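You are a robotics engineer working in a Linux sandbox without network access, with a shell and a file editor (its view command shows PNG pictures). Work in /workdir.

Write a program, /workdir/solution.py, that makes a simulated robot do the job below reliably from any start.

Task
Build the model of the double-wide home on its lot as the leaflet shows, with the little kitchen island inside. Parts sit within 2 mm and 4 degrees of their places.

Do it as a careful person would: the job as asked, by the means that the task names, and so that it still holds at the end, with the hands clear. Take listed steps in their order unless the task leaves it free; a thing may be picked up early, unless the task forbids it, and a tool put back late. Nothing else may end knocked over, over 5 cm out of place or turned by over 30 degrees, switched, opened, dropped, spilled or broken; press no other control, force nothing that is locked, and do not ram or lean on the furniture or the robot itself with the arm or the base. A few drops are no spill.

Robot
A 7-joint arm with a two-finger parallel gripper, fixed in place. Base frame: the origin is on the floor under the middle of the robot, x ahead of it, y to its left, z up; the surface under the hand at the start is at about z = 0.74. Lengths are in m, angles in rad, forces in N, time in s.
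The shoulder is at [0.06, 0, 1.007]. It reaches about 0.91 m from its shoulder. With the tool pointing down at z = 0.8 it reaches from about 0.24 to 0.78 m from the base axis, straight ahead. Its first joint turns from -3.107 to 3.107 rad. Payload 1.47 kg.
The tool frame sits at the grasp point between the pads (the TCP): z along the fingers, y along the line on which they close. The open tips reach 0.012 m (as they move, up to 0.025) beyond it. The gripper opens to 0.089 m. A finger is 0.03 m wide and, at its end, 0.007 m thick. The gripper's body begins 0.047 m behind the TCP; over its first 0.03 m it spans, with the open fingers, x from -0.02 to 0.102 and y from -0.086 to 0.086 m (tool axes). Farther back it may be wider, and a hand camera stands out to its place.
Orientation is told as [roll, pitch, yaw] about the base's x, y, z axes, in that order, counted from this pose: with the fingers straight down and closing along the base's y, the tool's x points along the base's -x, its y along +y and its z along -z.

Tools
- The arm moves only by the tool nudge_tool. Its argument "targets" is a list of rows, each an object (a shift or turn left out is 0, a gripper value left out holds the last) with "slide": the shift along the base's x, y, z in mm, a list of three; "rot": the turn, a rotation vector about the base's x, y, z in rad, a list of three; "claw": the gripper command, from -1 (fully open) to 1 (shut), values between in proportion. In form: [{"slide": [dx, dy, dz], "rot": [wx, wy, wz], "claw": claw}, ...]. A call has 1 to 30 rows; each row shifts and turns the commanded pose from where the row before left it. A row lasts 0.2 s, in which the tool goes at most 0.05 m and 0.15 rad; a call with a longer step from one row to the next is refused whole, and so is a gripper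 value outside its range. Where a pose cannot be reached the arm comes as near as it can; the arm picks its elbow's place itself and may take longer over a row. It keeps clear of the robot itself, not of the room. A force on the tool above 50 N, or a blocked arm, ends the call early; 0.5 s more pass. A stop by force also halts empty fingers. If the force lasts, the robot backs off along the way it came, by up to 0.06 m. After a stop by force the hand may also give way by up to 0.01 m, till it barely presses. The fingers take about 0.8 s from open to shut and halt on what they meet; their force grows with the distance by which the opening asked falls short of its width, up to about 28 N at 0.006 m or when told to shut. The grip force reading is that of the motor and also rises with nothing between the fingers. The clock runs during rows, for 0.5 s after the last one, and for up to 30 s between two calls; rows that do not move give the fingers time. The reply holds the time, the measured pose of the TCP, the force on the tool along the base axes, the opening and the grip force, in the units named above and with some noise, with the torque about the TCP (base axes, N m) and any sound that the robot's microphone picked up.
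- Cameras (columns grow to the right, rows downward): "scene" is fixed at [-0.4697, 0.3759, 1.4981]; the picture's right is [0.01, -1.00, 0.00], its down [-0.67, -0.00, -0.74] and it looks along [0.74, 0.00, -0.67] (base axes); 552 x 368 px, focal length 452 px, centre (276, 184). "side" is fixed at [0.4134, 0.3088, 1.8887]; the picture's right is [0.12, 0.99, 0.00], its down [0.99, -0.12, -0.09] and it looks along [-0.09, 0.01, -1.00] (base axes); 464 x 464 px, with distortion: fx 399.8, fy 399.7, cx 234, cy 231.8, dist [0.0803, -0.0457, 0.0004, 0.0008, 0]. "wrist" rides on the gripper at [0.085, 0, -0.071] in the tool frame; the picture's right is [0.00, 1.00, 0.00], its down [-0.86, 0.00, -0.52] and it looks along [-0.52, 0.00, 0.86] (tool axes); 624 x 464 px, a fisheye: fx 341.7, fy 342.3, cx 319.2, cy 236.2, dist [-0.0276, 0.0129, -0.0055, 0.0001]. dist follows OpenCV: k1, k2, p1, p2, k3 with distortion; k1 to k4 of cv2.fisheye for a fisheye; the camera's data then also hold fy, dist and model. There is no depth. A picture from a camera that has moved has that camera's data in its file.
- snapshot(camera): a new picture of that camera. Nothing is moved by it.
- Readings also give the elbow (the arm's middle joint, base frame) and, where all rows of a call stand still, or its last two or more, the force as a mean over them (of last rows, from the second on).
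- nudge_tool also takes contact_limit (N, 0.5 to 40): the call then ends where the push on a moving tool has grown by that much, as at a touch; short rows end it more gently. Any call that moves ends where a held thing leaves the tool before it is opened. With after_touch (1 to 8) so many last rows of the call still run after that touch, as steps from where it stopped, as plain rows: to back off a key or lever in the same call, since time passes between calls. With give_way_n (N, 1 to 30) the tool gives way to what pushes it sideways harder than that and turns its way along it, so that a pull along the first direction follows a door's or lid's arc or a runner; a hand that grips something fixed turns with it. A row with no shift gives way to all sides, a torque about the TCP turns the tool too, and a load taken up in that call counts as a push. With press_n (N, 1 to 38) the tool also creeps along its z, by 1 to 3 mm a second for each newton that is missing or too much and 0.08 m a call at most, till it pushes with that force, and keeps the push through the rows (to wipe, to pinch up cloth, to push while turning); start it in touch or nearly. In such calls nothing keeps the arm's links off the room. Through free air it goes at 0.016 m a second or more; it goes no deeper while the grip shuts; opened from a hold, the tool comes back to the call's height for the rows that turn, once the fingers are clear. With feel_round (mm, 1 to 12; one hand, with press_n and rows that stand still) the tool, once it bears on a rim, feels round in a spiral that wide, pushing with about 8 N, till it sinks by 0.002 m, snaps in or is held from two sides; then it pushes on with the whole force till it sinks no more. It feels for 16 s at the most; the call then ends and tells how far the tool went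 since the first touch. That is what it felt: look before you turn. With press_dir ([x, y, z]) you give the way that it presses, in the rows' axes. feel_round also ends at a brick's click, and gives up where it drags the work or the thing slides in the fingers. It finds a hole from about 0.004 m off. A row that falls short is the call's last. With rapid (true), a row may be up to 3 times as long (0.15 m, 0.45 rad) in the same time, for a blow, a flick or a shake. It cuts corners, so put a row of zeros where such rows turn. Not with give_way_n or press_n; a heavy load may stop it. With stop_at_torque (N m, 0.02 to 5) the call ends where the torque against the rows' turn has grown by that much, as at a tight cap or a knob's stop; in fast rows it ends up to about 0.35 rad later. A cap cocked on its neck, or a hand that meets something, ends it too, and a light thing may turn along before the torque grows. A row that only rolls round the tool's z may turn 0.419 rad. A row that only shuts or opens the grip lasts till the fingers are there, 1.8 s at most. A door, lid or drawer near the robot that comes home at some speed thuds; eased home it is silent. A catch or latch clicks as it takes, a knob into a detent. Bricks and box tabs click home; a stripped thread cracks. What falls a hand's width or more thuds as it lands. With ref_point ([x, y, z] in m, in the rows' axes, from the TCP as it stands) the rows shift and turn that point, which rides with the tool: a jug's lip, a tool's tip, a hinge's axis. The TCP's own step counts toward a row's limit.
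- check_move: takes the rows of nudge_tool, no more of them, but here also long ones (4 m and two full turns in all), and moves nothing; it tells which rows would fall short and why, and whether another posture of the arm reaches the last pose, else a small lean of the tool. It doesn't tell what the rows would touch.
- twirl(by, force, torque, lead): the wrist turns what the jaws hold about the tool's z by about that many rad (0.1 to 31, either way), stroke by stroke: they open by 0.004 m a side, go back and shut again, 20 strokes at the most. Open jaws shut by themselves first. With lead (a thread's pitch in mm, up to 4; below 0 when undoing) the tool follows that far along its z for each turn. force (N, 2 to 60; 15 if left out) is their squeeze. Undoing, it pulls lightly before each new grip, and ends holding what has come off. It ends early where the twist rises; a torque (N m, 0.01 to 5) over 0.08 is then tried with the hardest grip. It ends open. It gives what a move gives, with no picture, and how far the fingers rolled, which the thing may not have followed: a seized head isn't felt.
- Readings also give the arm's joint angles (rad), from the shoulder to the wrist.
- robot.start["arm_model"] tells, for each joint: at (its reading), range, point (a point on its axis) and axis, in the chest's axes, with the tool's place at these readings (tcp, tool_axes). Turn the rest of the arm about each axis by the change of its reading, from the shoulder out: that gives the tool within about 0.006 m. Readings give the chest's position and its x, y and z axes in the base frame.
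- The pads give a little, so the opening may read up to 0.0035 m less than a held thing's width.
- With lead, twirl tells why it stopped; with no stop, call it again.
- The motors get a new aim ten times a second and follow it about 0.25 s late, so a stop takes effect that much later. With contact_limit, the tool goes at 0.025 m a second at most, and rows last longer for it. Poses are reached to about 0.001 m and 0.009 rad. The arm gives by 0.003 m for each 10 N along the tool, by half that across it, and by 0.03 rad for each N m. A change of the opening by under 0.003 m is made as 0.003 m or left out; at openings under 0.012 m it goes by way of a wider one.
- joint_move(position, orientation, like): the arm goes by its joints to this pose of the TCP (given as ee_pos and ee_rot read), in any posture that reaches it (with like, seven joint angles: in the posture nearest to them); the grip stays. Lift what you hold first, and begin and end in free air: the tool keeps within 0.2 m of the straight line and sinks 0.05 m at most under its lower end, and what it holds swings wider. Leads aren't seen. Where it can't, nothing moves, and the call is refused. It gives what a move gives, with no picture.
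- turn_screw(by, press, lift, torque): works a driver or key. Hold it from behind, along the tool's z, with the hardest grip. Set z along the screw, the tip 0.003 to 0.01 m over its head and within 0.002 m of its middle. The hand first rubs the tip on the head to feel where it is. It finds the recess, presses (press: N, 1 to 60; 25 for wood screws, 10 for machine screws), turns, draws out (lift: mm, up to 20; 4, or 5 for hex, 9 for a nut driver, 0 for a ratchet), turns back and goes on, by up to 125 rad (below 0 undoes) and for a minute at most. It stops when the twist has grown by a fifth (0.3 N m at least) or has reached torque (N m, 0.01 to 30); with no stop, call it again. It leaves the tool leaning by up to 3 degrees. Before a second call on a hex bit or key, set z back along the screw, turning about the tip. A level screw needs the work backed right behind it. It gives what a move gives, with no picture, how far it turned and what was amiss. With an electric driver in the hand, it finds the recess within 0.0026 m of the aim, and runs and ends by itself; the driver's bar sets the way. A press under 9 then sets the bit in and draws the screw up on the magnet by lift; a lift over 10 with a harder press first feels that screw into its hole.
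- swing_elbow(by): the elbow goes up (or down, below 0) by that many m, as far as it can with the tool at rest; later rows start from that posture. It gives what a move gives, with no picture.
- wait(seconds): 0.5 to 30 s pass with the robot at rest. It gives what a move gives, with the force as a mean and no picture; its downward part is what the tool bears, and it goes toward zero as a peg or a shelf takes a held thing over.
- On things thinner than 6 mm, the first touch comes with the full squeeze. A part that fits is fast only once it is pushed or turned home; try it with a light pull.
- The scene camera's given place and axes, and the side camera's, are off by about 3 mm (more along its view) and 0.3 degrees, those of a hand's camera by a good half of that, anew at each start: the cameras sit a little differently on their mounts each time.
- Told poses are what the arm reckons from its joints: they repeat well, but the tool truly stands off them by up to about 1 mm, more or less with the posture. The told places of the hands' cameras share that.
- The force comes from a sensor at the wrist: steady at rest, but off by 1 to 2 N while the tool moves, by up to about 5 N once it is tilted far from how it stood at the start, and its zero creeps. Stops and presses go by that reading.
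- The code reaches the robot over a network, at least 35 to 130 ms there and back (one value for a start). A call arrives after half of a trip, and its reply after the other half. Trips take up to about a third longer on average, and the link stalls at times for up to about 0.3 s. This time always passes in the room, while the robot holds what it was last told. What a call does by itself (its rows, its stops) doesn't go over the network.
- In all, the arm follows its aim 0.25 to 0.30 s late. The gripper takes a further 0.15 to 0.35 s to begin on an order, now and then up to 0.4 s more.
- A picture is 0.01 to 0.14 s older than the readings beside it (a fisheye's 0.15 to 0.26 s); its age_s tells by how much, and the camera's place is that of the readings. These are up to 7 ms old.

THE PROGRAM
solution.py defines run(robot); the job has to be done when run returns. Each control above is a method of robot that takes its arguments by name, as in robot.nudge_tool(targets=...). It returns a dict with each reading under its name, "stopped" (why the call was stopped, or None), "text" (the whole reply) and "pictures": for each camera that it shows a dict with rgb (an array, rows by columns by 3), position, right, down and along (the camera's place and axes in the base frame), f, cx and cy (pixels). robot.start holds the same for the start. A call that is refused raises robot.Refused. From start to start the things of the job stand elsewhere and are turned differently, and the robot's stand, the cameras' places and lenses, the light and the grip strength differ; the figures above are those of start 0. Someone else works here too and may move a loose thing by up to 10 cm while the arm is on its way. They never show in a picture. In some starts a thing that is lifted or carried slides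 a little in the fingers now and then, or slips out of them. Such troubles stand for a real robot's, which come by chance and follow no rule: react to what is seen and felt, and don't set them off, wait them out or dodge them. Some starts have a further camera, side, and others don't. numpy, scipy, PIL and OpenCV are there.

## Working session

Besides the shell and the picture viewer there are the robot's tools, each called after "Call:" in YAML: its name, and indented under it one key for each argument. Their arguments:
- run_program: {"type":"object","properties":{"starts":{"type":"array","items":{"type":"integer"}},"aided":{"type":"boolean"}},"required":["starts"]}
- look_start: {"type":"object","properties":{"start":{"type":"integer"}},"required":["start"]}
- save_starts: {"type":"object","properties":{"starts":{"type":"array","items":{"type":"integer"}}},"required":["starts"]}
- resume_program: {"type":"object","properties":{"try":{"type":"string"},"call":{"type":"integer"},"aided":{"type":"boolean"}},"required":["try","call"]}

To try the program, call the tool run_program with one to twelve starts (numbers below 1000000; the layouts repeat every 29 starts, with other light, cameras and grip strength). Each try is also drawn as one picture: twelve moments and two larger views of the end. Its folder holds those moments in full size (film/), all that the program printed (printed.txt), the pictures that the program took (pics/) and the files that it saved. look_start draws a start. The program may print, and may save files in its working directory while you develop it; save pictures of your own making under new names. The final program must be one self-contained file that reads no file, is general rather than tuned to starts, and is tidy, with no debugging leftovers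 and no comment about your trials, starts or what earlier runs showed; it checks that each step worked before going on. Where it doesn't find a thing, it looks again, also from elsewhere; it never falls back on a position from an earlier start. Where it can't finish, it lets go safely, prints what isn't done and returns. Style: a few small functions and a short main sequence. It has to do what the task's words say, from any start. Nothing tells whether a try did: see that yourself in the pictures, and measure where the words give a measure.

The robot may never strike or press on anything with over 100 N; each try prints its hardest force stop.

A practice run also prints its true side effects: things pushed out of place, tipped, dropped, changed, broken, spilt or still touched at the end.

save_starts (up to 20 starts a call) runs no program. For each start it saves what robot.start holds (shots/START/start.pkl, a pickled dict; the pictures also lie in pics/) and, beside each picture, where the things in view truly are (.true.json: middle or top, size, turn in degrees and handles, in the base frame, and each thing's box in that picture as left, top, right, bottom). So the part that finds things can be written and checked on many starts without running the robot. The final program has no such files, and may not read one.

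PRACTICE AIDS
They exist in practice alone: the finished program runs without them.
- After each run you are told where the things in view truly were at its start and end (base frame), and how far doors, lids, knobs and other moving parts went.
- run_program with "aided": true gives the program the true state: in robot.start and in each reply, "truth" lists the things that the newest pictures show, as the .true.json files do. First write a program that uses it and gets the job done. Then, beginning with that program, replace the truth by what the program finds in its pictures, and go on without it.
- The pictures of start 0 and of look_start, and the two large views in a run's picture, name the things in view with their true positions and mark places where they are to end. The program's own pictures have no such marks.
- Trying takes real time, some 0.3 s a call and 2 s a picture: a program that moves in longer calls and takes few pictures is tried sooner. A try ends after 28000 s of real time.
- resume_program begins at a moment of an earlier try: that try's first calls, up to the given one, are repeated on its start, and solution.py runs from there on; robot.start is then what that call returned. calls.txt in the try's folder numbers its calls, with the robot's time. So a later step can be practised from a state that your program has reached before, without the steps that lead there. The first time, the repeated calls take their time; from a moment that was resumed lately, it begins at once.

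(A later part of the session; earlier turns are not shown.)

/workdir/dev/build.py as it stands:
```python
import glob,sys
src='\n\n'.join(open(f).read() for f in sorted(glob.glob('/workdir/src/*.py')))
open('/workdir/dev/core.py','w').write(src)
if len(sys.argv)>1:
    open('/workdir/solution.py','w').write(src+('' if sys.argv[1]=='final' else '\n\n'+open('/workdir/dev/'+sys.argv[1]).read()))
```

```bash
cd /workdir; cat src/00_head.py src/60_site.py src/70_job.py
```

```text
"""Builds the model of the double-wide home on its lot, in the order of the leaflet.

Every part is known by its shape and is found and measured by its edges in the wrist camera's
pictures. Lengths are in mm, and poses are 4x4 matrices in the base frame unless said otherwise.
"""
import collections
import contextlib
import copy
import heapq
import itertools

import cv2
import numpy as np
from numpy.linalg import inv, norm
from scipy.optimize import least_squares
from scipy.spatial import ConvexHull
from scipy.spatial.transform import Rotation

TABLE = 740.0
RANDOM = np.random.default_rng(0)


class Failed(Exception):
    """A step did not work out."""


class Slipped(Failed):
    """The held part has left the fingers."""
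# ---------------------------------------------------------------- moving about and looking

class Site:
    """What is known of the table and the things on it, with the arm's ways to move and to look there."""

    def __init__(self, robot):
        self.arm = Arm(robot)
        self.mount = inv(self.arm.tool) @ camera_pose(robot.start['pictures']['wrist'])
        self.correction, self.white, self.table = np.eye(4), None, None
        self.lot, self.leaflet = Thing('lot', lot_shape()), Thing('leaflet', leaflet_shape())
        self.parts, self.fixtures = kit(self.lot), [slab(310)]
        self.held = self.grip = None

    def things(self):
        return [thing for thing in (self.lot, self.leaflet, *self.parts) if thing.pose is not None]

    def built(self):
        return [self.lot] + [part for part in self.parts if part.seated()]

    def to_do(self):
        return [part for part in self.parts if not part.seated()]

    def neighbours(self, part, radius=130):
        """The other loose parts that lie near a part, the nearest first."""
        loose = [other for other in self.to_do() if other.pose is not None and other is not part]
        gaps = {other: other.shape.distance(apply(inv(other.pose), part.centre())) for other in loose}
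        return sorted((other for other in loose if gaps[other] < radius), key=gaps.get)

    def on_table(self, P):
        """At which of these spots a part may lie."""
        x, y, _ = apply(inv(self.table), P).T
        return (abs(x) < 750) & (-380 < y) & (y < 90)

    def balls(self):
        hand = hand_balls(self.arm.opening)
        return np.vstack([load_balls(self.held, self.grip), hand]) if self.arm.width else hand

    def cruise(self):
        """The height at which the hand and its load clear all parts."""
        lying = [part for part in self.parts if part.pose is not None and not (self.arm.width and part is self.held)]
        return max([CRUISE] + [apply(part.pose, part.shape.corners)[:, 2].max() - TABLE + 20 for part in lying])

    def climb(self, more=0.0):
        high = aloft(self.arm.aim, self.balls(), self.cruise() + more)
        if high[2, 3] > self.arm.tool[2, 3] + 3:
            self.arm.slide(high)

    def travel(self, goal):
        """Goes to this posture over everything on the table."""
        self.climb()
        stops = route(self.arm.q, goal, self.balls(), [slab(self.cruise() - 20)] + self.fixtures)
        if stops is None:
            raise Failed('there is no free way')
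        for q in stops[1:]:
            self.arm.swing(q)

    def go_above(self, tool):
        """Goes to above this tool pose. A load is carried along the lawn, not over the house."""
        stops = approach(tool, self.balls(), self.fixtures, self.cruise())
        if stops is None:
            raise Failed('the place is out of reach')
        lot, high = self.lot.pose, tool_at(stops[0])
        here, there = (inv(lot) @ self.arm.tool)[:2, 3], (inv(lot) @ high)[:2, 3]
        turnings = np.clip([here[0], there[0]], -190, 190)
        for x in turnings if self.arm.width and np.ptp(turnings) > 60 else []:
            q = posture(frame(lot[:3, :2] @ ([x, -50] - there)) @ high, self.fixtures, stops[0])
            if q is not None and norm([x, -50] - there) > 40 and room(q[None], self.balls(), self.fixtures).min() > 12:
                self.travel(q)
        self.travel(stops[0])

    def look(self):
        shot = self.arm.picture()
        if self.arm.width:
            self.held.pose = self.arm.tool @ inv(self.grip)
        white = np.array([1.35, 1.27, 1.16]) * shot['rgb'].mean() if self.white is None else self.white
        return Picture(shot, self.arm.tool, self.arm.opening, self.correction, white)

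    def look_at(self, spot, distance, side, lean=0.0):
        """Takes a picture of a spot from above, with the camera on about this side of the hand and leaning that way."""
        obstacles, distance = [slab(self.cruise() - 20)] + self.fixtures, distance + self.cruise() - CRUISE
        for farther, more, turn in itertools.product((0, 50), (0, -0.2, 0.2, -0.45, 0.45), (0, 0.5, -0.5, 1, -1)):
            camera = flat(*spot[:2], TABLE, side + turn) @ pitched(lean + more) @ flat(z=distance + farther) @ DOWN @ flat(yaw=-np.pi / 2)
            q = posture(camera @ inv(self.mount), obstacles)
            if q is not None and awkwardness(q) < 1.3 and room(q[None], self.balls(), obstacles).min() > 12:
                with contextlib.suppress(Failed):
                    self.travel(q)
                    return self.look()
        return None

    def look_round(self, spot, distance):
        """Pictures of a spot from three sides."""
        back = heading(self.table) + np.pi / 2
        pictures = [self.look_at(spot, distance, back + turn, lean) for turn, lean in ((1.3, 0.4), (0, 0), (-1.3, 0.4))]
        if not any(pictures):
            raise Failed('the camera does not get there')
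        return list(filter(None, pictures))


def find_lot(site):
    """Finds the lot and the leaflet behind it from high up, and returns the pictures taken."""
    pictures = []
    for (reach, lean), azimuth in itertools.product(((350, 0.15), (430, -0.05), (450, 0.15)), (0.4, -0.3, 1.1, 0, 0.75, -1.1, 1.9)):
        picture = site.look_at(SHOULDER + apply(flat(yaw=azimuth), np.array([reach, 0, 0])), 470, azimuth, lean)
        if picture and site.lot.pose is None:
            identify([site.lot], [picture], [], within(SHOULDER, 800))
        if picture and site.lot.pose is not None:
            concrete = apply(site.lot.pose, np.vstack([stripe(-55, 55, y, 12) for y in (0, 40, 85)]))
            if site.white is None and picture.shows(concrete).any():
                site.white = picture.white = np.median(picture.sample(picture.project(concrete))[picture.shows(concrete)], 0)
            pictures.append(picture)
            identify([site.leaflet], [picture], [site.lot], within(site.lot.centre(), 450))
        if site.leaflet.pose is not None:
            return pictures
    raise Failed('the lot and its leaflet are not in sight')


def find_fixtures(site, pictures):
    """The leaflet's stand, the table's rim and the window beyond it. The rim is behind the stand, where the pictures show it."""
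    rim = Thing('rim', rim_shape(), flat(*site.leaflet.pose[:2, 3], TABLE, heading(site.leaflet.pose)) @ flat(y=49))
    support, move = fit([rim], pictures, (0.01, 12, 0.01, 1e-4, 1e-4, 0.02), site.things(), rim.pose) if pictures else (0, None)
    rim.pose = move @ rim.pose if support > 0.5 else rim.pose
    window = obstacle(rim.pose, box(-2000, 2000, 63, 500, 0, 1000), box(-2000, 2000, 47, 500, 0, 68))
    return [obstacle(site.leaflet.pose, bar(-210, 210, (-47, 0), (47, 0), (3, 300), (8, 300))), rim, window]


def survey(site):
    """Finds the lot, the leaflet and the parts, and measures how the camera sits on the hand."""
    site.arm.rise(max(1100 - site.arm.tool[2, 3], 0))
    pictures = find_lot(site)
    site.fixtures = find_fixtures(site, [])
    site.table = site.leaflet.pose @ flat(x=(inv(site.leaflet.pose) @ site.lot.pose)[0, 3])
    back = heading(site.table) + np.pi / 2
    pictures += [site.look_at(site.lot.centre(), 270, back + turn, 0.3) for turn in (np.pi / 2, -np.pi / 2)]
    views = [site.look_at(apply(site.table, np.array([x, -140, 0])), 290, back) for x in (-440, -250, 250, 410)]
    pictures, views = list(filter(None, pictures)), list(filter(None, views))
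    site.correction = calibrate(site.lot, pictures + views, [site.leaflet])
    for picture in views:
        picture.pose = picture.told @ site.correction
    identify(site.parts, views, site.things(), site.on_table)
    site.fixtures = find_fixtures(site, views)
    search(site, site.arm.tool[:3, 3])


def sight_building(site, picture, about):
    """Fits the lot and all that is built on it to the picture, best of all about some pose, and tells whether they are there."""
    built, level = site.built(), flat(*site.lot.pose[:2, 3], TABLE, heading(site.lot.pose)) @ inv(site.lot.pose)
    for thing in built:
        thing.pose = level @ thing.pose
    best, move = 0.0, None
    for shift in (2, 6, 12):
        if best < 0.7:
            support, trial = fit(built, [picture], (shift, shift, 1, 0.004, 0.004, shift / 200), site.things(), level @ about)
            best, move = (support, trial) if support > best + 0.03 else (best, move)
    for thing in built * bool(best > 0.5):
        thing.pose = move @ thing.pose
    return best > 0.5


def check_lot(site, pictures):
    """Brings the place of the lot up to date, if the pictures show enough of it."""
    picture = max(pictures, key=lambda picture: picture.share(site.lot, site.things()))
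    if picture.share(site.lot, site.things()) > 0.15 and not sight_building(site, picture, site.lot.pose):
        built, before = site.built()[1:], site.lot.pose
        identify([site.lot], pictures, [site.leaflet], within(site.lot.centre(), 300))
        for part in built:
            part.pose = site.lot.pose @ inv(before) @ part.pose


def is_there(site, part, pictures):
    """Whether the pictures leave no doubt that the part is about where it was. A loose part is fitted to them."""
    share, k = max((picture.share(part, site.things()) * (norm(picture.pose[:3, 3] - part.centre()) < 420), k)
                   for k, picture in enumerate(pictures))
    if share < (0.2 if part.seated() else 0.1):
        return True
    slack, pivot = sliding(part, 0.7 if part.seated() else 2)
    support, move = fit([part], [pictures[k]], slack, site.things(), pivot)
    if part.seated():
        return support > 0.5
    part.pose = move @ part.pose if support > 0.35 else part.pose
    return support > 0.35


def best_sighting(site, part, pictures, allowed, guesses):
    """The score and the pose of the part's clearest sighting in the pictures, with some guessed poses among those tried."""
    known = site.things()
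    views, guesses = [View(picture, known) for picture in pictures], [part.at(pose) for pose in guesses]
    found = [(judge(guess, views, known, True), guess) for guess in guesses] + sightings(part, views, known, allowed, True)
    return max(((score, seen.pose) for score, seen in found), key=lambda sighting: sighting[0], default=(0, None))


def locate(site, part, pictures):
    """Looks in the pictures for a part that may lie anyhow, and makes sure of it in new ones."""
    part.pose, seats = None, part.seats()[:2] if part.holder in site.built() else []
    score, pose = best_sighting(site, part, pictures, site.on_table, seats)
    if score > part.shape.sure / 2:
        spot = part.at(pose).centre()
        score, pose = best_sighting(site, part, site.look_round(spot, 240), within(spot, 40 + 1.3 * part.shape.high[0]), [pose, *seats])
    if score > part.shape.sure:
        part.pose = pose
        if part.seated():
            part.pose = min(part.seats(), key=part.offset)
        elif pose[2, 2] > 0.996 and abs(pose[2, 3] - TABLE) < 3:
            part.pose = flat(*pose[:2, 3], TABLE, heading(pose))


def search(site, near):
    """Looks for the parts whose place is not known, all over the table, beginning near a spot."""
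    spots = apply(site.table, np.array(list(itertools.product((-450, -230, 0, 210, 400), (-220, -80), (0,)))))
    for spot in sorted(spots, key=lambda spot: norm((spot - near)[:2])):
        missing = [part for part in site.parts if part.pose is None]
        with contextlib.suppress(Failed):
            pictures = missing and site.look_round(spot, 270)
            for part in missing:
                locate(site, part, pictures)


def take_stock(site, spot):
    """Checks all that is round a spot, and finds the parts that are not where they were."""
    pictures = site.look_round(spot, 270)
    check_lot(site, pictures)
    doubted = {part: None for part in site.parts if part.pose is None}
    doubted.update({part: part.pose for part in site.parts if part.pose is not None and not is_there(site, part, pictures)})
    for part in doubted:
        part.pose = None
    for part, pose in doubted.items():
        part.pose = pose
        if pose is None or not is_there(site, part, pictures):
            locate(site, part, pictures)
    search(site, spot)
# ---------------------------------------------------------------- handling a part

def descend(arm, tool, way=(0, 0, 1)):
    """Goes onto the line that runs this way through a tool pose, then along it to the pose or to a touch just before it."""
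    start = frame(np.multiply(way, (arm.aim - tool)[:3, 3] @ way)) @ tool
    if norm((start - arm.aim)[:3, 3]) > 1.5:
        arm.slide(start)
    arm.slide(tool, 5, contact_limit=4)
    if arm.stopped and norm((tool - arm.tool)[:3, 3]) > 2.5:
        raise Failed('the hand met something on its way')


def reach_for(site, part, reach, opening):
    """Brings the hand to a pose in the part's frame, and looks on the way whether the part and its neighbours are still there."""
    arm, back = site.arm, reach @ flat(z=-RETREAT)

    def sight():
        picture = site.look()
        for other in [part, *site.neighbours(part)]:
            if not is_there(site, other, [picture]):
                other.pose = None
                raise Failed(f'the {other.name} is not where it was')

    site.climb()
    arm.open(opening)
    site.go_above(part.pose @ back)
    sight()
    descend(arm, part.pose @ back)
    sight()
    descend(arm, part.pose @ reach, arm.aim[:3, 2])
    touched = arm.stopped
    sight()
    short = (part.pose @ reach - arm.tool)[:3, 3]
    if norm(short) > 4:
        raise Failed('the fingers are not at it')
    if norm(short) > 0.7 and not touched:
        arm.slide(frame(short) @ arm.aim, contact_limit=4)


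def pick(site, part, move):
    """Takes the part up with the grip of this move."""
    arm = site.arm
    site.held, site.grip = part, move.grip
    reach_for(site, part, move.reach, move.width + SPARE)
    miss = untwist(inv(part.pose @ move.reach) @ arm.tool)
    site.grip = move.grip @ twist(miss * [1, 0, 1, 0, 1, 0])
    arm.open(0)
    if not -4 < arm.opening - move.width < 2:
        part.pose = None
        raise Failed('the fingers did not close on it')
    arm.width = arm.opening
    arm.rise(15, 5)


def release(site):
    arm = site.arm
    site.held.pose = arm.tool @ inv(site.grip)
    arm.open(arm.opening + SPARE)
    arm.slide(arm.aim @ flat(z=-RETREAT), 5)


def at_same_height(part, move, picture):
    """The move of a part that looks the same in the picture, but leaves it as high as it is."""
    centre = apply(move, part.centre())
    ray = centre - picture.pose[:3, 3]
    return frame(ray * (part.centre() - centre)[2] / ray[2]) @ move


def sight_load(site, picture):
    """Measures how the held part sits in the fingers, where it may have slid, and tells whether it is still about there.

    The picture does not tell how far off a tiny part is, so that is taken to be as deep in the fingers as it was.
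    """
    tool, part = site.arm.tool, site.held
    level = tool @ pitched(np.arctan2(-tool[2, 0], -tool[2, 2]))
    support, move = fit([part], [picture], (0.3, 0.4, 0.08, 0.003, 0.001, 0.003), site.things(), tool)
    better, slip = fit([part], [picture], (2.5, 0.4, 4, 0.003, 0.07, 0.003), site.things(), level)
    if better > support + 0.08:
        support, move = better, at_same_height(part, slip, picture) if part.shape.high.max() < 20 else slip
    if support > 0.4:
        site.grip = inv(move @ part.pose) @ tool
    return support > 0.4


def insert(site, part, which):
    """Brings the held part to this one of its seats, pushes it home and lets go.

    Each new try keeps farther from the part next to it. A small part that touches a little early has slid down in the fingers.
    """
    arm = site.arm

    def above(height, aside=0.0):
        return frame(site.lot.pose[:3, :3] @ [0, aside, height]) @ part.seats()[which] @ site.grip

    def height():
        return (arm.tool - above(0))[2, 3]

    def sight():
        picture = site.look()
        if not sight_building(site, picture, part.seats()[which]):
            raise Failed('the lot is not where it was')
        if part.holder is not site.lot:
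            holder = part.holder.pose
            part.holder.pose = fit([part.holder], [picture], (0.4, 0.4, 0.2, 0.002, 0.002, 0.003), site.things(), holder)[1] @ holder
        if not sight_load(site, picture):
            raise Failed('it does not sit in the fingers as it did')

    site.go_above(above(0, part.aside))
    sight()
    descend(arm, above(part.hover, part.aside))
    sight()
    for aside in part.aside * np.arange(4) / 5:
        arm.slide(above(part.hover, aside), 2)
        sight()
        arm.slide(above(part.hover - 2, aside), 2)
        arm.slide(above(-2, aside), 1.2, contact_limit=3.5)
        if part.small and 1.2 < height() - part.depth < 6:
            site.grip = flat(z=height() - part.depth) @ site.grip
            continue
        for search in ({}, {'feel_round': 4}):
            arm.press(5.5, **search)
            if height() < part.depth - 2:
                arm.press(9)
            if height() < (part.depth / 2 if part.small else 2):
                return release(site)
    raise Failed('it does not go home')


def check_seat(site, part, which):
    """Looks whether the part that was just let go sits in its seat. It cannot be any lower than that."""
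    picture, part.pose = site.look(), flat(z=3) @ part.seats()[which]
    sight_building(site, picture, part.seats()[which])
    part.pose = part.seats()[which]
    support, move = fit([part], [picture], (2, 2, 2, 0.04, 0.02, 0.02), site.things(), part.pose)
    if apply(move, part.centre())[2] < part.centre()[2]:
        move = at_same_height(part, move, picture)
    if support < 0.48 or part.offset(move @ part.pose) > 2.6:
        part.pose = None
        raise Failed('it is not seen to sit in its seat')


def lower(site, place):
    """Lowers the held part towards this place till something touches, and tells how far above the place that is."""
    arm = site.arm
    sight_load(site, site.look())
    arm.slide(flat(z=15) @ place @ site.grip, 5, contact_limit=4)
    if not arm.stopped:
        arm.slide(flat(z=-8) @ place @ site.grip, 1.2, contact_limit=4)
    return (arm.tool - place @ site.grip)[2, 3]


def set_down(site, place):
    site.go_above(place @ site.grip)
    if lower(site, place) > 20:
        raise Failed('the hand met something on its way')
    release(site)
    site.held.pose = place


def free_hand(site):
    """Lays down what the hand holds, on a free place if it gets to one, and goes up with the fingers open."""
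    arm, part = site.arm, site.held
    if not arm.width and aloft(arm.aim, site.balls(), site.cruise() - 20)[2, 3] > arm.aim[2, 3]:
        arm.open(max(arm.opening + 4, 14))
        arm.slide(arm.aim @ flat(z=-RETREAT), 5)
    if arm.width:
        things = [thing for thing in site.things() + site.fixtures if thing is not part]
        places = np.array([place for rest in part.rests() for place in free_places(part, rest, site.table, things)]).reshape(-1, 4, 4)
        costs = difficulty(places @ site.grip, np.full(len(places), arm.width), [slab(0), *things]) - places[:, 2, 2]
        for k in np.argsort(costs + norm((places @ site.grip - arm.tool)[:, :3, :3], axis=(1, 2))):
            with contextlib.suppress(Failed):
                if arm.width and costs[k] < np.inf:
                    set_down(site, places[k])
    if arm.width:
        pose = arm.tool @ inv(site.grip)
        lower(site, flat(z=TABLE - apply(pose, part.shape.corners)[:, 2].min()) @ pose)
        release(site)
    site.climb()
    arm.open(WIDEST)


def carry(site, part, move):
    """Picks the part up and puts it into its seat, or down on a free place."""
    which = np.argmin([norm(move.goal - seat) for seat in part.seats()])
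    pick(site, part, move)
    if part.at(move.goal).seated():
        insert(site, part, which)
        check_seat(site, part, which)
    else:
        set_down(site, move.goal)


def drag(site, part, move):
    """Draws the part along the table with the shut fingers on its top, and looks where it has got to."""
    arm = site.arm
    reach_for(site, part, move.reach, 0)
    arm.slide(flat(z=-7) @ arm.aim, 1.2, contact_limit=3)
    arm.slide(frame((move.goal - part.pose)[:3, 3]) @ arm.aim, 3, press_n=4, press_dir=[0, 0, -1])
    arm.rise(6)
    part.pose = None
    free_hand(site)
    take_stock(site, move.goal[:3, 3])


# ---------------------------------------------------------------- the job

def advance(site, part):
    """Takes the part to its seat, or to a free place from which that will be easier.

    Where it has no good grip, the parts next to it are taken out of its way, and then it is drawn into the open.
    """
    if part.pose is None:
        raise Failed('it is nowhere to be seen')
    things = site.things() + site.fixtures
    move = next_move(part, site.table, things)
    if move.cost > 7:
        stroke = plan_drag(part, things)
        stuck = move.goal is None and stroke.goal is None
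        for neighbour in site.neighbours(part, 130 if stuck else 50):
            aside = move_aside(neighbour, site.table, things)
            if aside.cost < move.cost and (stuck or intrusion(part, [neighbour]) < -1):
                return carry(site, neighbour, aside)
        if stroke.goal is not None:
            return drag(site, part, stroke)
    if move.goal is None:
        raise Failed('there is no way to grip it')
    carry(site, part, move)


def recover(site, part, why):
    """Frees the hand after a mishap, and finds out where things now are."""
    print(f'{part.name}: {why}')
    spot = site.arm.tool[:3, 3]
    if isinstance(why, Slipped):
        site.held.pose = None
    elif site.held is part:
        part.shunned.append(site.grip)
    with contextlib.suppress(Failed):
        free_hand(site)
        take_stock(site, spot)


def build(site):
    """Works through the leaflet till a last look finds every part in its seat, or one part has had too many tries."""
    tries = {part: 0 for part in site.parts}
    while site.to_do() and max(tries.values()) < 12:
        part = site.to_do()[0]
        tries[part] += 6 if part.pose is None else 1
        try:
            advance(site, part)
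            if not site.to_do():
                free_hand(site)
                take_stock(site, site.lot.centre())
        except Failed as why:
            recover(site, part, why)


def run(robot):
    site = Site(robot)
    try:
        survey(site)
        build(site)
    except Failed as why:
        print(f'Stopped: {why}')
    with contextlib.suppress(Failed):
        free_hand(site)
        site.climb(80)
    if site.to_do():
        print('Not built in:', ', '.join(part.name for part in site.to_do()))
```

```bash
cd /workdir; cat src/40_arm.py src/50_plan.py
```

```text
# ---------------------------------------------------------------- the arm

SHOULDER = np.array([60.0, 0.0, 1007.0])
LINKS = [(0, 0, 0), (-90, 0, 0), (90, 0, 293), (90, 52.5, 0), (90, 77.5, 342.5), (90, 0, 0), (-90, 76, 247)]
JOINT_LOW = np.array([-3.0, -1.98, -3.0, 0.0, -3.0, -1.6, -3.0])
JOINT_HIGH = np.array([3.0, 2.0, 3.0, 3.11, 3.0, 3.05, 3.0])
DOWN = np.diag([-1.0, 1.0, -1.0, 1.0])
WIDEST = 88.8
MAST = np.array([-100.0, 170.0])
POLE = obstacle(np.eye(4), lathe(*MAST, (TABLE, 62), (1700, 62)))
COLUMN = obstacle(np.eye(4), lathe(*SHOULDER[:2], (TABLE, 72), (1060, 72)))


def about(axis, angle):
    """Rotation matrices about x (0) or z (2), for one angle or many."""
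    c, s = np.cos(angle), np.sin(angle)
    o, l = 0 * c, 0 * c + 1
    rows = [l, o, o, o, c, -s, o, s, c] if axis == 0 else [c, -s, o, s, c, o, o, o, l]
    return np.stack(rows, -1).reshape(*np.shape(angle), 3, 3)


def link_frames(q):
    """Origin and axes of each link, the tool last, for one posture or many."""
    p, R, frames = SHOULDER, np.eye(3), []
    for i, (turn, a, d) in enumerate(LINKS):
        p = p + R[..., 0] * a
        R = R @ about(0, np.radians(turn)) @ about(2, np.pi - q[..., i] if i == 3 else q[..., i])
        p = p + R[..., 2] * d
        frames.append((p, R))
    return frames


def tool_at(q):
    return frame(*link_frames(q)[6])


def postures(tool):
    """Joint angles that give this tool pose, in closed form for many angles of the last joint."""
    q7 = np.tile(np.linspace(-2.99, 2.99, 300), 2)
    square = about(0, np.pi / 2)
    R6 = tool[:3, :3] @ about(2, -q7) @ square
    v = np.einsum('nji,nj->ni', R6, SHOULDER - tool[:3, 3] + 247 * tool[:3, 2] + 76 * R6[:, :, 0])
    upper, fore = np.hypot(52.5, 293), np.hypot(77.5, 342.5)
    with np.errstate(invalid='ignore'):
        q4 = np.arccos((upper ** 2 + fore ** 2 - (v * v).sum(1)) / (2 * upper * fore))
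        q4 -= np.arctan2(52.5, 293) + np.arctan2(77.5, 342.5)
        v5 = (about(2, -q4) @ [-52.5, -293, 0] - [77.5, -342.5, 0]) @ square
        q6 = np.arcsin(v5[:, 2] / np.hypot(v[:, 0], v[:, 1]))
    q6 = np.r_[q6[:300], np.pi - q6[300:]] - np.arctan2(v[:, 1], v[:, 0])
    R56 = square @ about(2, q6)
    u = np.einsum('nij,nj->ni', R56, v)
    q5 = np.arctan2(v5[:, 1], v5[:, 0]) - np.arctan2(u[:, 1], u[:, 0])
    R3 = R6 @ np.swapaxes(square @ about(2, q4) @ square @ about(2, q5) @ R56, 1, 2)
    q1, q3 = np.arctan2(R3[:, 1, 2], R3[:, 0, 2]), np.arctan2(R3[:, 2, 1], -R3[:, 2, 0])
    q2 = np.arccos(np.clip(R3[:, 2, 2], -1, 1))
    q = np.vstack([np.stack([q1 + k * np.pi, q2 * (1 - 2 * k), q3 + k * np.pi, np.pi - q4, q5, q6, q7], 1) for k in (0, 1)])
    q = (q + np.pi) % (2 * np.pi) - np.pi
    return q[((q > JOINT_LOW) & (q < JOINT_HIGH)).all(1)]


def awkwardness(q):
    """Zero for an arm that lies in one upright plane, with its joints far from their ends and its elbow off the mast."""
    from_mast = norm(link_frames(q)[3][0][..., :2] - MAST, axis=-1)
    near_ends = np.maximum(abs(q[..., 3:] - [1.65, 0, 0.75, 0]) - [1.25, 1.4, 1.85, 2.85], 0) @ [3, 2, 2, 2]
    return abs(q[..., 2]) + 0.4 * abs(q[..., 4]) + near_ends + 0.03 * np.maximum(175 - from_mast, 0)


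def tip(opening):
    """How far the finger tips reach beyond the tool frame."""
    return np.sqrt(55 ** 2 - (opening / 2 - 9) ** 2) - 29.9


def hand_balls(*openings):
    """Balls (x, y, z, radius) in the tool frame that fill the fingers at these openings, the gripper and the camera."""
    side = [(0, 24, -102, 34), (0, 12, -135, 40)] + [(x, y, -59, 12) for x in (-8, 8) for y in (8, 26)]
    for opening in openings:
        half, end = opening / 2, tip(opening)
        side += [(x, half + r, end - up, r) for up, r in ((3, 3.5), (9, 4.4), (17, 5.2), (26, 6.2), (36, 7.2))
                 for x in np.linspace(r - 15.5, 15.5 - r, 5)]
        side += [(x, half + 12, end - 48, 12) for x in (-7, 7)] + [(0, half + 17, end - 66, 19), (0, half + 29, end - 64, 13)]
    middle = [(88, 0, -76, 20), (55, 0, -92, 16), (-44, 0, -108, 28), (0, 0, -180, 45), (0, 0, -240, 55)]
    return np.vstack([side, np.array(side) * [1, -1, 1, 1], middle])


def hand_shape(opening):
    """What may hide things from the wrist camera, in the tool frame."""
    y, z = opening / 2, tip(opening)
    solids = [box(-38, 38, -52, 52, -150, -62)]
    for side in (1, -1):
        solids.append(bar(-16, 16, (y + 3, z), (y + 8, z), (y + 3, z - 42), (y + 20, z - 42)) * [1, side, 1])
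        solids.append(bar(-19, 19, (y + 3, z - 36), (y + 20, z - 36), (y + 36, z - 58), (y + 30, z - 72),
                          (10, -90), (10, -70)) * [1, side, 1])
    return [Solid(corners) for corners in solids]


def forearm_room(q, obstacles):
    """How far the forearm keeps from the obstacles in each posture."""
    frames = link_frames(q)
    (elbow, _), (wrist, _) = frames[3], frames[5]
    return clearance(elbow[:, None] + (wrist - elbow)[:, None] * np.linspace(0, 1, 6)[:, None], 72, obstacles)


def room(q, balls, obstacles):
    """For each posture, how far the forearm and these balls at the tool keep from the robot's stand and from each obstacle."""
    p, R = link_frames(q)[6]
    hand, radii = p[:, None] + balls[:, :3] @ np.swapaxes(R, 1, 2), balls[:, 3]
    gaps = [np.minimum(clearance(hand, radii, [one]), forearm_room(q, [one])) for one in (POLE, *obstacles)]
    return np.stack([clearance(hand, radii, [COLUMN]), *gaps], 1)


def posture(tool, obstacles, like=None):
    """The handiest posture for a tool pose that has room and is near to like, above all at the elbow; None if there is none."""
    q = postures(tool)
    cost = awkwardness(q)
    if like is not None:
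        cost += 2 * (abs(q - like).max(1, initial=0) - 0.7).clip(0) + 2.5 * abs(q - like)[:, 2]
    q, cost = q[cost < 3], cost[cost < 3]
    gap = forearm_room(q, [POLE, *obstacles])
    return q[np.where(gap > 5, cost - gap / 50, np.inf).argmin()] if (gap > 5).any() else None


def between(a, b, step):
    """Postures from a to b such that no part of the arm goes much more than step from one to the next."""
    n = int(abs(b - a) @ [600, 600, 400, 400, 250, 250, 130] / step) + 2
    return a + (b - a) * np.linspace(0, 1, n)[:, None]


def route(start, goal, balls, obstacles):
    """The lowest chain of postures from start to goal whose straight links keep clear, or None.

    Only near its ends may it be as close to an obstacle as they are.
    """
    stops, ways = [start, goal], [(0, 0), (70, 0), (150, 0), (250, 0), (70, 70), (70, -70), (130, 130), (130, -130)]
    for q, up, (back, aside) in itertools.product((start, goal), (0, 30, 70, 140, 260), ways):
        x, y = unit(SHOULDER[:2] - tool_at(q)[:2, 3])
        stops.append(posture(flat(x * back - y * aside, y * back + x * aside, up) @ tool_at(q), obstacles, q) if up or back else None)
    stops = np.array([q for q in stops if q is not None])
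    places, ends = link_frames(stops)[6][0], room(stops[:2], balls, obstacles)

    def is_clear(q):
        away = norm(link_frames(q)[6][0][:, None] - places[:2], axis=2)
        return (room(q, balls, obstacles) >= (ends - 1 + away[..., None] / 25).min(1).clip(max=12)).all(1)

    queue, done, free = [(0.0, 0.0, [0])], set(), np.flatnonzero(is_clear(stops))
    while queue:
        _, cost, path = heapq.heappop(queue)
        here = path[-1]
        if here in done or len(path) > 1 and not is_clear(between(*stops[path[-2:]], 12)).all():
            continue
        if here == 1:
            return stops[path]
        done.add(here)
        for k in free:
            more = cost + 40 + norm(places[k] - places[here]) + 2 * abs(places[k, 2] - places[here, 2])
            heapq.heappush(queue, (more + norm(places[k] - places[1]), more, path + [k]))
    return None


class Arm:
    """The robot's controls in mm and poses, with the latest readings and the pose that the tool is aimed at."""

    def __init__(self, robot):
        self.robot, self.aim, self.width = robot, None, 0.0
        self.note(robot.start)

    def note(self, reply):
        """Takes in the readings. The width is that of what the fingers are meant to hold."""
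        turn = Rotation.from_euler('xyz', reply['ee_rot']).as_matrix()
        self.tool = frame(1000 * np.array(reply['ee_pos']), turn) @ DOWN
        self.q = np.array(reply['joint angles'])
        self.opening = 1000 * reply['opening']
        self.stopped = reply.get('stopped')
        if self.aim is None or self.stopped or norm((self.aim - self.tool)[:3, 3]) > 5:
            self.aim = self.tool
        if self.width and (self.opening < self.width / 2 or 'left the tool' in (self.stopped or '')):
            self.width = 0.0
            raise Slipped('it slipped out of the fingers')

    def swing(self, q):
        """Goes straight by the joints to this posture, in shorter steps where a long one is refused."""
        tool, span, reply = tool_at(q), abs(q - self.q).max(), None
        angles = Rotation.from_matrix((tool @ DOWN)[:3, :3]).as_euler('xyz')
        if span < 1.5:
            with contextlib.suppress(self.robot.Refused):
                reply = self.robot.joint_move(position=(tool[:3, 3] / 1000).tolist(), orientation=angles.tolist(), like=q.tolist())
        if reply is None and span > 0.3:
            self.swing((self.q + q) / 2)
            return self.swing(q)
        if reply is None:
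            raise Failed('the arm refuses the move')
        self.aim = tool
        self.note(reply)
        if self.stopped or norm((tool - self.tool)[:3, 3]) > 15 or abs(q - self.q)[3:].max() > 0.6:
            raise Failed('the arm did not get there')

    def slide(self, goal, step=25.0, **limits):
        """Goes straight to this tool pose, by rows of at most step."""
        shift = goal[:3, 3] - self.aim[:3, 3]
        turn = Rotation.from_matrix(goal[:3, :3] @ self.aim[:3, :3].T).as_rotvec()
        n = int(np.clip(np.ceil(max(norm(shift) / step, norm(turn) / 0.1)), 1, 30))
        self.aim = goal
        self.note(self.robot.nudge_tool(targets=[{'slide': (shift / n).tolist(), 'rot': (turn / n).tolist()}] * n, **limits))

    def press(self, force, **search):
        """Bears straight down with this force."""
        self.note(self.robot.nudge_tool(targets=[{}] * 5, press_n=force, press_dir=[0, 0, -1], **search))
        self.aim = self.tool

    def rise(self, height, step=25.0):
        self.slide(flat(z=height) @ self.aim, step)

    def open(self, opening):
        self.width = 0.0
        self.note(self.robot.nudge_tool(targets=[{'claw': float(np.clip(1 - 2 * opening / WIDEST, -1, 1))}]))

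    def picture(self):
        """The mean of as many of the wrist camera's pictures as it takes to quiet their grain."""
        self.note(self.robot.wait(seconds=0.5))
        images = []
        for _ in range(6):
            shot = self.robot.snapshot(camera='wrist')['pictures']['wrist']
            images.append(shot['rgb'])
            mean = np.mean(images, 0, np.float32)
            if graininess(mean) < 3.6:
                break
        return {**shot, 'rgb': mean}
# ---------------------------------------------------------------- choosing a grip

SPARE = 10.0
CRUISE = 115.0
RETREAT = 30.0
Move = collections.namedtuple('Move', 'cost reach grip width goal', defaults=[None] * 4)


def slab(height):
    """The table with a layer of this height on it."""
    return obstacle(flat(z=TABLE), block(2000, 2000, -100, height))


def placed(tools, balls):
    """The centres of the tool's balls for many poses of it."""
    return tools[:, None, :3, 3] + balls[:, :3] @ np.swapaxes(tools[:, :3, :3], 1, 2)


def aloft(tool, balls, height=CRUISE):
    """The tool raised till all its balls are at this height over the table."""
    return flat(z=max(TABLE + height - (apply(tool, balls[:, :3])[:, 2] - balls[:, 3]).min(), 0)) @ tool


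def load_balls(part, grip):
    """Balls on a part's edges, in the frame of the tool that holds it."""
    P = apply(inv(grip), part.shape.points[::len(part.shape.points) // 80])
    return np.c_[P, np.full(len(P), 2.0)]


def lean(tools):
    return np.arccos(np.clip(-tools[..., 2, 2], -1, 1))


def grips(part, rolls):
    """The ways to hold a part where it lies: tool poses in its frame before and after the fingers close, widths and costs.

    Deep, central grips are best. A hand that is rolled to one side gets to tight places, but tips the part as it closes.
    """
    found = []
    ways = itertools.product((0, np.pi), np.arange(36) * np.pi / 18, (0, -4, 4, -9, 9, -16, 16, -24, 24), range(-2, 17, 2))
    flip, pitch, shift, depth = np.array(list(ways)).T
    for centre, axis, width, extra in part.holds:
        base = Rotation.align_vectors([axis], [[0, 1, 0]])[0]
        tools = twists(np.c_[np.zeros((len(flip), 3)), (base * Rotation.from_euler('zy', np.c_[flip, pitch])).as_rotvec()])
        tools[:, :3, 3] = centre + tools[:, :3, 0] * shift[:, None] + tools[:, :3, 2] * (depth - tip(width))[:, None]
        keep = lean(part.pose @ tools) < 1.1
        tools, pivot = tools[keep], flat(z=tip(width) - 5)
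        pad = np.array(list(itertools.product((width / 2 - 1.2, 1.2 - width / 2), range(-12, 13, 4), np.arange(0.5, 24, 2))))
        touching = part.shape.distance(placed(tools, pad[:, [1, 0, 2]] * [1, 1, -1] + [0, 0, tip(width)])) < 0
        area, overlap = (how(np.split(touching * what, 2, 1), 2).min(0) for how, what in ((np.sum, 8), (np.max, pad[:, 2])))
        cost = abs(shift[keep]) / 12 - np.log(area.clip(25, 250) / 250) / 2 + (18.5 - overlap).clip(0) / 15 + (width < 6) / 2 + extra
        for roll in rolls:
            tilt = roll * min(0.1, 1.8 / width)
            good = (area > 20) & (overlap - abs(tilt) * width / 2 > 2.4) & (abs(roll) * lean(part.pose @ tools) < 1.5)
            reaches = tools[good] @ pivot @ twist([0, 0, 0, tilt, 0, 0]) @ inv(pivot)
            found.append((reaches, tools[good], np.full(good.sum(), width), cost[good] + 2 * bool(roll) + abs(roll) / 3))
    return [np.concatenate(column) for column in zip(*found)]


def leeway(tools, widths, things, steps, enough, bulk=1.0):
    """How far the open hand keeps from the things when it goes back along its fingers and up by each of the steps."""
    gap = np.where(lean(tools) < 1.1, enough, 0)
    for width in set(widths):
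        balls = hand_balls(width + SPARE, width + 5)
        for back, up in steps:
            todo = (widths == width) & (gap > 1)
            if todo.any():
                centres = placed(tools[todo] @ flat(z=-back), balls) + [0, 0, up]
                gap[todo] = np.minimum(gap[todo], clearance(centres, balls[:, 3] * bulk, things, enough))
    return gap


def snugness(tools, widths, part):
    """The cost of how near the open hand comes to the part that it is to hold."""
    gap = leeway(part.pose @ tools, widths, [part], ((0, 0), (15, 0), (RETREAT, 0), (RETREAT, 25), (RETREAT, 70)), 3.0)
    return np.where(gap > 1.2, (2.2 - gap).clip(0), np.inf)


def difficulty(tools, widths, things):
    """The cost of bringing the hand to each of these poses among the things, and up from it; infinite where it does not fit."""
    gap = leeway(tools, widths, things, ((0, 0), (0, 12), (0, 30), (0, 70), (15, 0), (RETREAT, 0), (RETREAT, 30), (RETREAT, 80)), 15.0, 1.15)
    return 2.5 * lean(tools) + np.where(gap > 1, 1.2 / gap.clip(1), np.inf)


def approach(tool, balls, obstacles, height=CRUISE):
    """The postures above this tool pose and at it, or None if the arm does not get there."""
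    low = posture(tool, obstacles)
    high = None if low is None else posture(aloft(tool, balls, height), obstacles, low)
    return None if high is None or room(np.array([high, low]), balls, []).min() < 8 else np.array([high, low])


def strain(tool, balls, obstacles):
    """The cost of the arm's postures above this tool pose and at it; infinite if it does not get there."""
    q = approach(tool, balls, obstacles)
    return np.inf if q is None else awkwardness(q).max() + (15 - forearm_room(q, obstacles).min()) / 10


def plan(part, goals, things, rolls=range(-3, 4)):
    """The best move that takes the part to one of the goals.

    The finger tips may just touch the table. A small part may be let go a little above it, where leaning fingers get no lower.
    """
    reaches, tools, widths, costs = grips(part, rolls)
    for tool in part.shunned:
        costs += 1.2 * (norm(tools[:, :3, :3] - tool[:3, :3], axis=(1, 2)) < 0.3)
    things, leans = [slab(-1.5), *things], np.min([np.full(len(tools), np.inf)] + [lean(goal @ tools) for goal in goals], 0)
    least = np.where(leans < 1.1, costs + 2.5 * (lean(part.pose @ reaches) + leans), np.inf)
    best, strains = Move(np.inf), {}
    on_table = all(apply(goal, part.shape.corners)[:, 2].min() < TABLE + 1 for goal in goals)

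    def strain_at(place, tool, width):
        key = place.tobytes(), tool[:3, :3].round(2).tobytes()
        if key not in strains:
            strains[key] = strain(place @ tool, np.vstack([load_balls(part, tool), hand_balls(width)]), things)
        return strains[key]

    for batch in np.array_split(np.argsort(least), len(least) // 100 + 1):
        batch = batch[least[batch] < best.cost]
        taking = costs[batch] + difficulty(part.pose @ reaches[batch], widths[batch], things)
        batch, taking = batch[taking < best.cost], taking[taking < best.cost]
        taking += snugness(reaches[batch], widths[batch], part)
        batch, taking = batch[taking < best.cost], taking[taking < best.cost]
        for goal, lift in itertools.product(goals, (0, 6, 12) if part.small and on_table else (0,)):
            for k, cost in zip(batch, taking + lift / 4 + difficulty(flat(z=lift) @ goal @ tools[batch], widths[batch], things)):
                for place, tool in ((part.pose, reaches[k]), (flat(z=lift) @ goal, tools[k])):
                    cost += strain_at(place, tool, widths[k]) if cost < best.cost else 0
                if cost < best.cost:
                    best = Move(cost, reaches[k], tools[k], widths[k], goal)
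    return best


def free_places(part, rest, table, things):
    """For each of several headings, the pose in which the part would have most room when it rests steadily like this."""
    P, corners = load_balls(part, np.eye(4))[::2], apply(rest, part.shape.corners)
    if ConvexHull(corners[corners[:, 2] < 1.5, :2]).equations[:, 2].max() > -1.5:
        return []
    spots, places = twists(np.array([(x, y, 0, 0, 0, 0) for x in range(-500, 421, 20) for y in range(-300, -39, 20)])), []
    for yaw in np.arange(8) * np.pi / 4:
        poses = spots @ flat(yaw=yaw) @ rest
        x, y, _ = np.moveaxis(placed(poses, P), -1, 0)
        gaps = np.minimum(clearance(placed(table @ poses, P), 0, things, 70.0), np.min([x + 540, 450 - x, y + 345], (0, 2)))
        remote = abs(norm((table @ poses)[:, :2, 3] - SHOULDER[:2], axis=1) - 480) + 3 * np.maximum(poses[:, 1, 3] + 120, 0)
        best = np.where(gaps > 12, gaps - remote / 10, -np.inf).argmax()
        places += [table @ poses[best]] if gaps[best] > 12 else []
    return places


def stepping_stones(part, places, goals, things, limit=np.inf):
    """Those of the places from which the part gets to one of the goals at about the least cost, and below the limit."""
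    costs = [plan(part.at(place), goals, things, [0]).cost for place in places]
    return [place for place, cost in zip(places, costs) if cost < min(limit, min(costs) + 1)]


def next_move(part, table, things):
    """The best next move of a part.

    If no good grip takes it to its seat, it is put down on a free place: upright, or else as few moves from that as can be.
    """
    things = [thing for thing in things if thing is not part]
    direct = plan(part, part.seats(), things)
    if direct.cost > 5:
        upright, *others = [free_places(part, rest, table, things) for rest in part.rests()]
        goals = stepping_stones(part, upright, part.seats(), things, direct.cost - 1.5)
        for _ in range(4):
            move = plan(part, goals, things)
            if move.cost < np.inf:
                return move
            if direct.cost == np.inf:
                goals = [place for places in others for place in stepping_stones(part, places, goals, things)]
    return direct


def move_aside(part, table, things):
    """The best move that takes a part from where it is in the way to a free place."""
    places = [place for rest in part.rests() for place in free_places(part, rest, table, things)]
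    return plan(part, places, [thing for thing in things if thing is not part])


def plan_drag(part, things):
    """The best way to draw a low part into the open with the shut fingers on its top. It may follow only half of the way."""
    things, corners = [thing for thing in things if thing is not part], apply(part.pose, part.shape.corners)
    top, best = corners[corners[:, 2] > corners[:, 2].max() - 1].mean(0), Move(np.inf)
    strokes, P = ring(0, 0, 0, 30, 24), apply(part.pose, part.shape.points)
    gaps = np.array([clearance(P + share * strokes[:, None], 0, things, 40.0) for share in (0, 0.25, 0.5, 1)])
    k = gaps.sum(0).argmax()
    has_flat_top = part.shape.distance(apply(inv(part.pose), ring(*top - [0, 0, 1], 3))).max() < 0
    if top[2] > TABLE + 20 or not has_flat_top or gaps[2:, k].min() < gaps[0, k] + 5:
        return best
    tools = np.array([flat(*top + [0, 0, 3], yaw) @ pitched(pitch) @ DOWN @ flat(x=15 * np.sign(pitch), z=-tip(0))
                      for yaw in np.arange(24) * np.pi / 12 for pitch in np.arange(-4, 5) * 0.17])
    costs = sum(difficulty(frame(share * strokes[k]) @ tools, np.zeros(len(tools)), things) for share in (0, 0.5, 1))
    for tool, cost in zip(tools, costs):
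        for shift in (np.eye(4), frame(strokes[k])):
            cost += strain(shift @ tool, hand_balls(0), things) if cost < best.cost else 0
        if cost < best.cost:
            best = Move(cost, inv(part.pose) @ tool, goal=frame(strokes[k]) @ part.pose)
    return best
```

```bash
cd /workdir/dev; python3 build.py w_log.py; wc -l ../solution.py
```

```text
1817 ../solution.py
```

Call:
run_program:
  starts: [313,308]
  aided: true

```text
start 313: the program ran to its end; ended at 1496 s after 911 calls; force stops 0; side effects: none; picture: runs/034_start313/film.png
truly, at the start (base frame, m): model lot middle [0.341, -0.108, 0.755], turned -87.0 degrees; model chassis middle [0.359, 0.094, 0.746], turned -3.0 degrees; model chassis middle [0.35, 0.19, 0.746], turned 0.0 degrees; cream model section middle [0.358, 0.257, 0.76], turned 0.0 degrees; grey model section middle [0.298, 0.388, 0.76], turned -146.0 degrees; model island middle [0.525, 0.297, 0.746], turned -33.0 degrees; cooler roof middle [0.329, -0.313, 0.755], turned -2.0 degrees; chimney roof middle [0.36, -0.401, 0.758], turned -1.0 degrees; ridge cap middle [0.35, -0.513, 0.752], turned -24.0 degrees; model porch middle [0.527, 0.376, 0.748], turned 176.0 degrees; model stairway middle [0.54, 0.191, 0.746], turned 91.0 degrees; porch canopy middle [0.525, -0.47, 0.768], turned 82.0 degrees; model tree middle [0.532, -0.35, 0.778], turned -146.0 degrees; yard sign middle [0.477, -0.533, 0.758], turned -77.0 degrees; model leaflet middle [0.528, -0.077, 0.89], turned -92.0 degrees; wide window middle [0.656, -0.05, 1.085], slid to -0.0 (shut 0.0, open 0.3)
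truly, at the end (base frame, m): model lot middle [0.341, -0.108, 0.755], turned -87.0 degrees; model chassis middle [0.408, -0.104, 0.758], turned -87.0 degrees; model chassis middle [0.354, -0.108, 0.758], turned -87.0 degrees; cream model section middle [0.354, -0.107, 0.784], turned -87.0 degrees; grey model section middle [0.409, -0.105, 0.784], turned 93.0 degrees; model island middle [0.545, 0.326, 0.746], turned -33.0 degrees; cooler roof middle [0.329, -0.313, 0.755], turned -2.0 degrees; chimney roof middle [0.36, -0.401, 0.758], turned -1.0 degrees; ridge cap middle [0.35, -0.513, 0.752], turned -24.0 degrees; model porch middle [0.527, 0.376, 0.748], turned 176.0 degrees; model stairway middle [0.54, 0.191, 0.746], turned 91.0 degrees; porch canopy middle [0.525, -0.47, 0.768], turned 82.0 degrees; model tree middle [0.532, -0.35, 0.778], turned -146.0 degrees; yard sign middle [0.477, -0.533, 0.758], turned -77.0 degrees; wide window middle [0.656, -0.05, 1.085], slid to -0.0 (shut 0.0, open 0.3); model leaflet middle [0.528, -0.077, 0.89], turned -92.0 degrees
truly, parts that move: wide window slides from 0 (shut) to 300 (open) mm: -0 at the start, -0 to -0 on the way, -0 at the end
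island: it slipped out of the fingers
island: it is nowhere to be seen
island: it is nowhere to be seen
Not built in: island, chimney roof, cooler roof, ridge cap, porch, stairway, canopy, sign, tree

start 308: the program ran to its end; ended at 1257 s after 758 calls; force stops 0; side effects: none; picture: runs/034_start308/film.png
truly, at the start (base frame, m): model lot middle [0.384, 0.097, 0.755], turned -89.0 degrees; model chassis middle [0.386, 0.303, 0.746], turned 5.0 degrees; model chassis middle [0.412, 0.373, 0.746], turned 0.0 degrees; cream model section middle [0.43, 0.451, 0.76], turned -179.0 degrees; grey model section middle [0.383, 0.564, 0.76], turned -7.0 degrees; model island middle [0.586, 0.576, 0.746], turned -116.0 degrees; cooler roof middle [0.382, -0.097, 0.755], turned -1.0 degrees; chimney roof middle [0.38, -0.197, 0.758], turned -12.0 degrees; ridge cap middle [0.388, -0.291, 0.752], turned 0.0 degrees; model porch middle [0.598, 0.469, 0.748], turned -10.0 degrees; model stairway middle [0.522, 0.593, 0.746], turned -40.0 degrees; porch canopy middle [0.572, -0.115, 0.768], turned 7.0 degrees; model tree middle [0.575, -0.237, 0.778], turned -91.0 degrees; yard sign middle [0.584, -0.288, 0.758], turned 8.0 degrees; model leaflet middle [0.588, 0.166, 0.89], turned -90.0 degrees; folded yellow t-shirt middle [0.197, 0.8, 0.771], turned -89.0 degrees
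truly, at the end (base frame, m): model lot middle [0.384, 0.097, 0.755], turned -89.0 degrees; model chassis middle [0.451, 0.098, 0.758], turned 91.0 degrees; model chassis middle [0.396, 0.098, 0.758], turned 91.0 degrees; cream model section middle [0.397, 0.098, 0.784], turned -89.0 degrees; grey model section middle [0.452, 0.098, 0.784], turned 91.0 degrees; model island middle [0.396, 0.138, 0.775], turned 91.0 degrees; cooler roof middle [0.395, 0.098, 0.813], turned -89.0 degrees; chimney roof middle [0.454, 0.099, 0.816], turned 91.0 degrees; ridge cap middle [0.425, 0.099, 0.819], turned 91.0 degrees; model porch middle [0.349, 0.067, 0.76], turned 91.0 degrees; model stairway middle [0.316, 0.066, 0.758], turned -89.0 degrees; porch canopy middle [0.349, 0.067, 0.78], turned -89.0 degrees; model tree middle [0.317, 0.201, 0.79], turned -44.0 degrees; yard sign middle [0.298, 0.14, 0.77], turned 91.0 degrees; model leaflet middle [0.588, 0.166, 0.89], turned -90.0 degrees; wide window middle [0.706, 0.15, 1.085], slid to -0.0 (shut 0.0, open 0.3)
truly, parts that move: wide window slides from 0 (shut) to 300 (open) mm: -0 at the start, -0 to -0 on the way, -0 at the end
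chimney roof: it slipped out of the fingers
chimney roof: there is no free way
ridge cap: it slipped out of the fingers
stairway: it slipped out of the fingers
```

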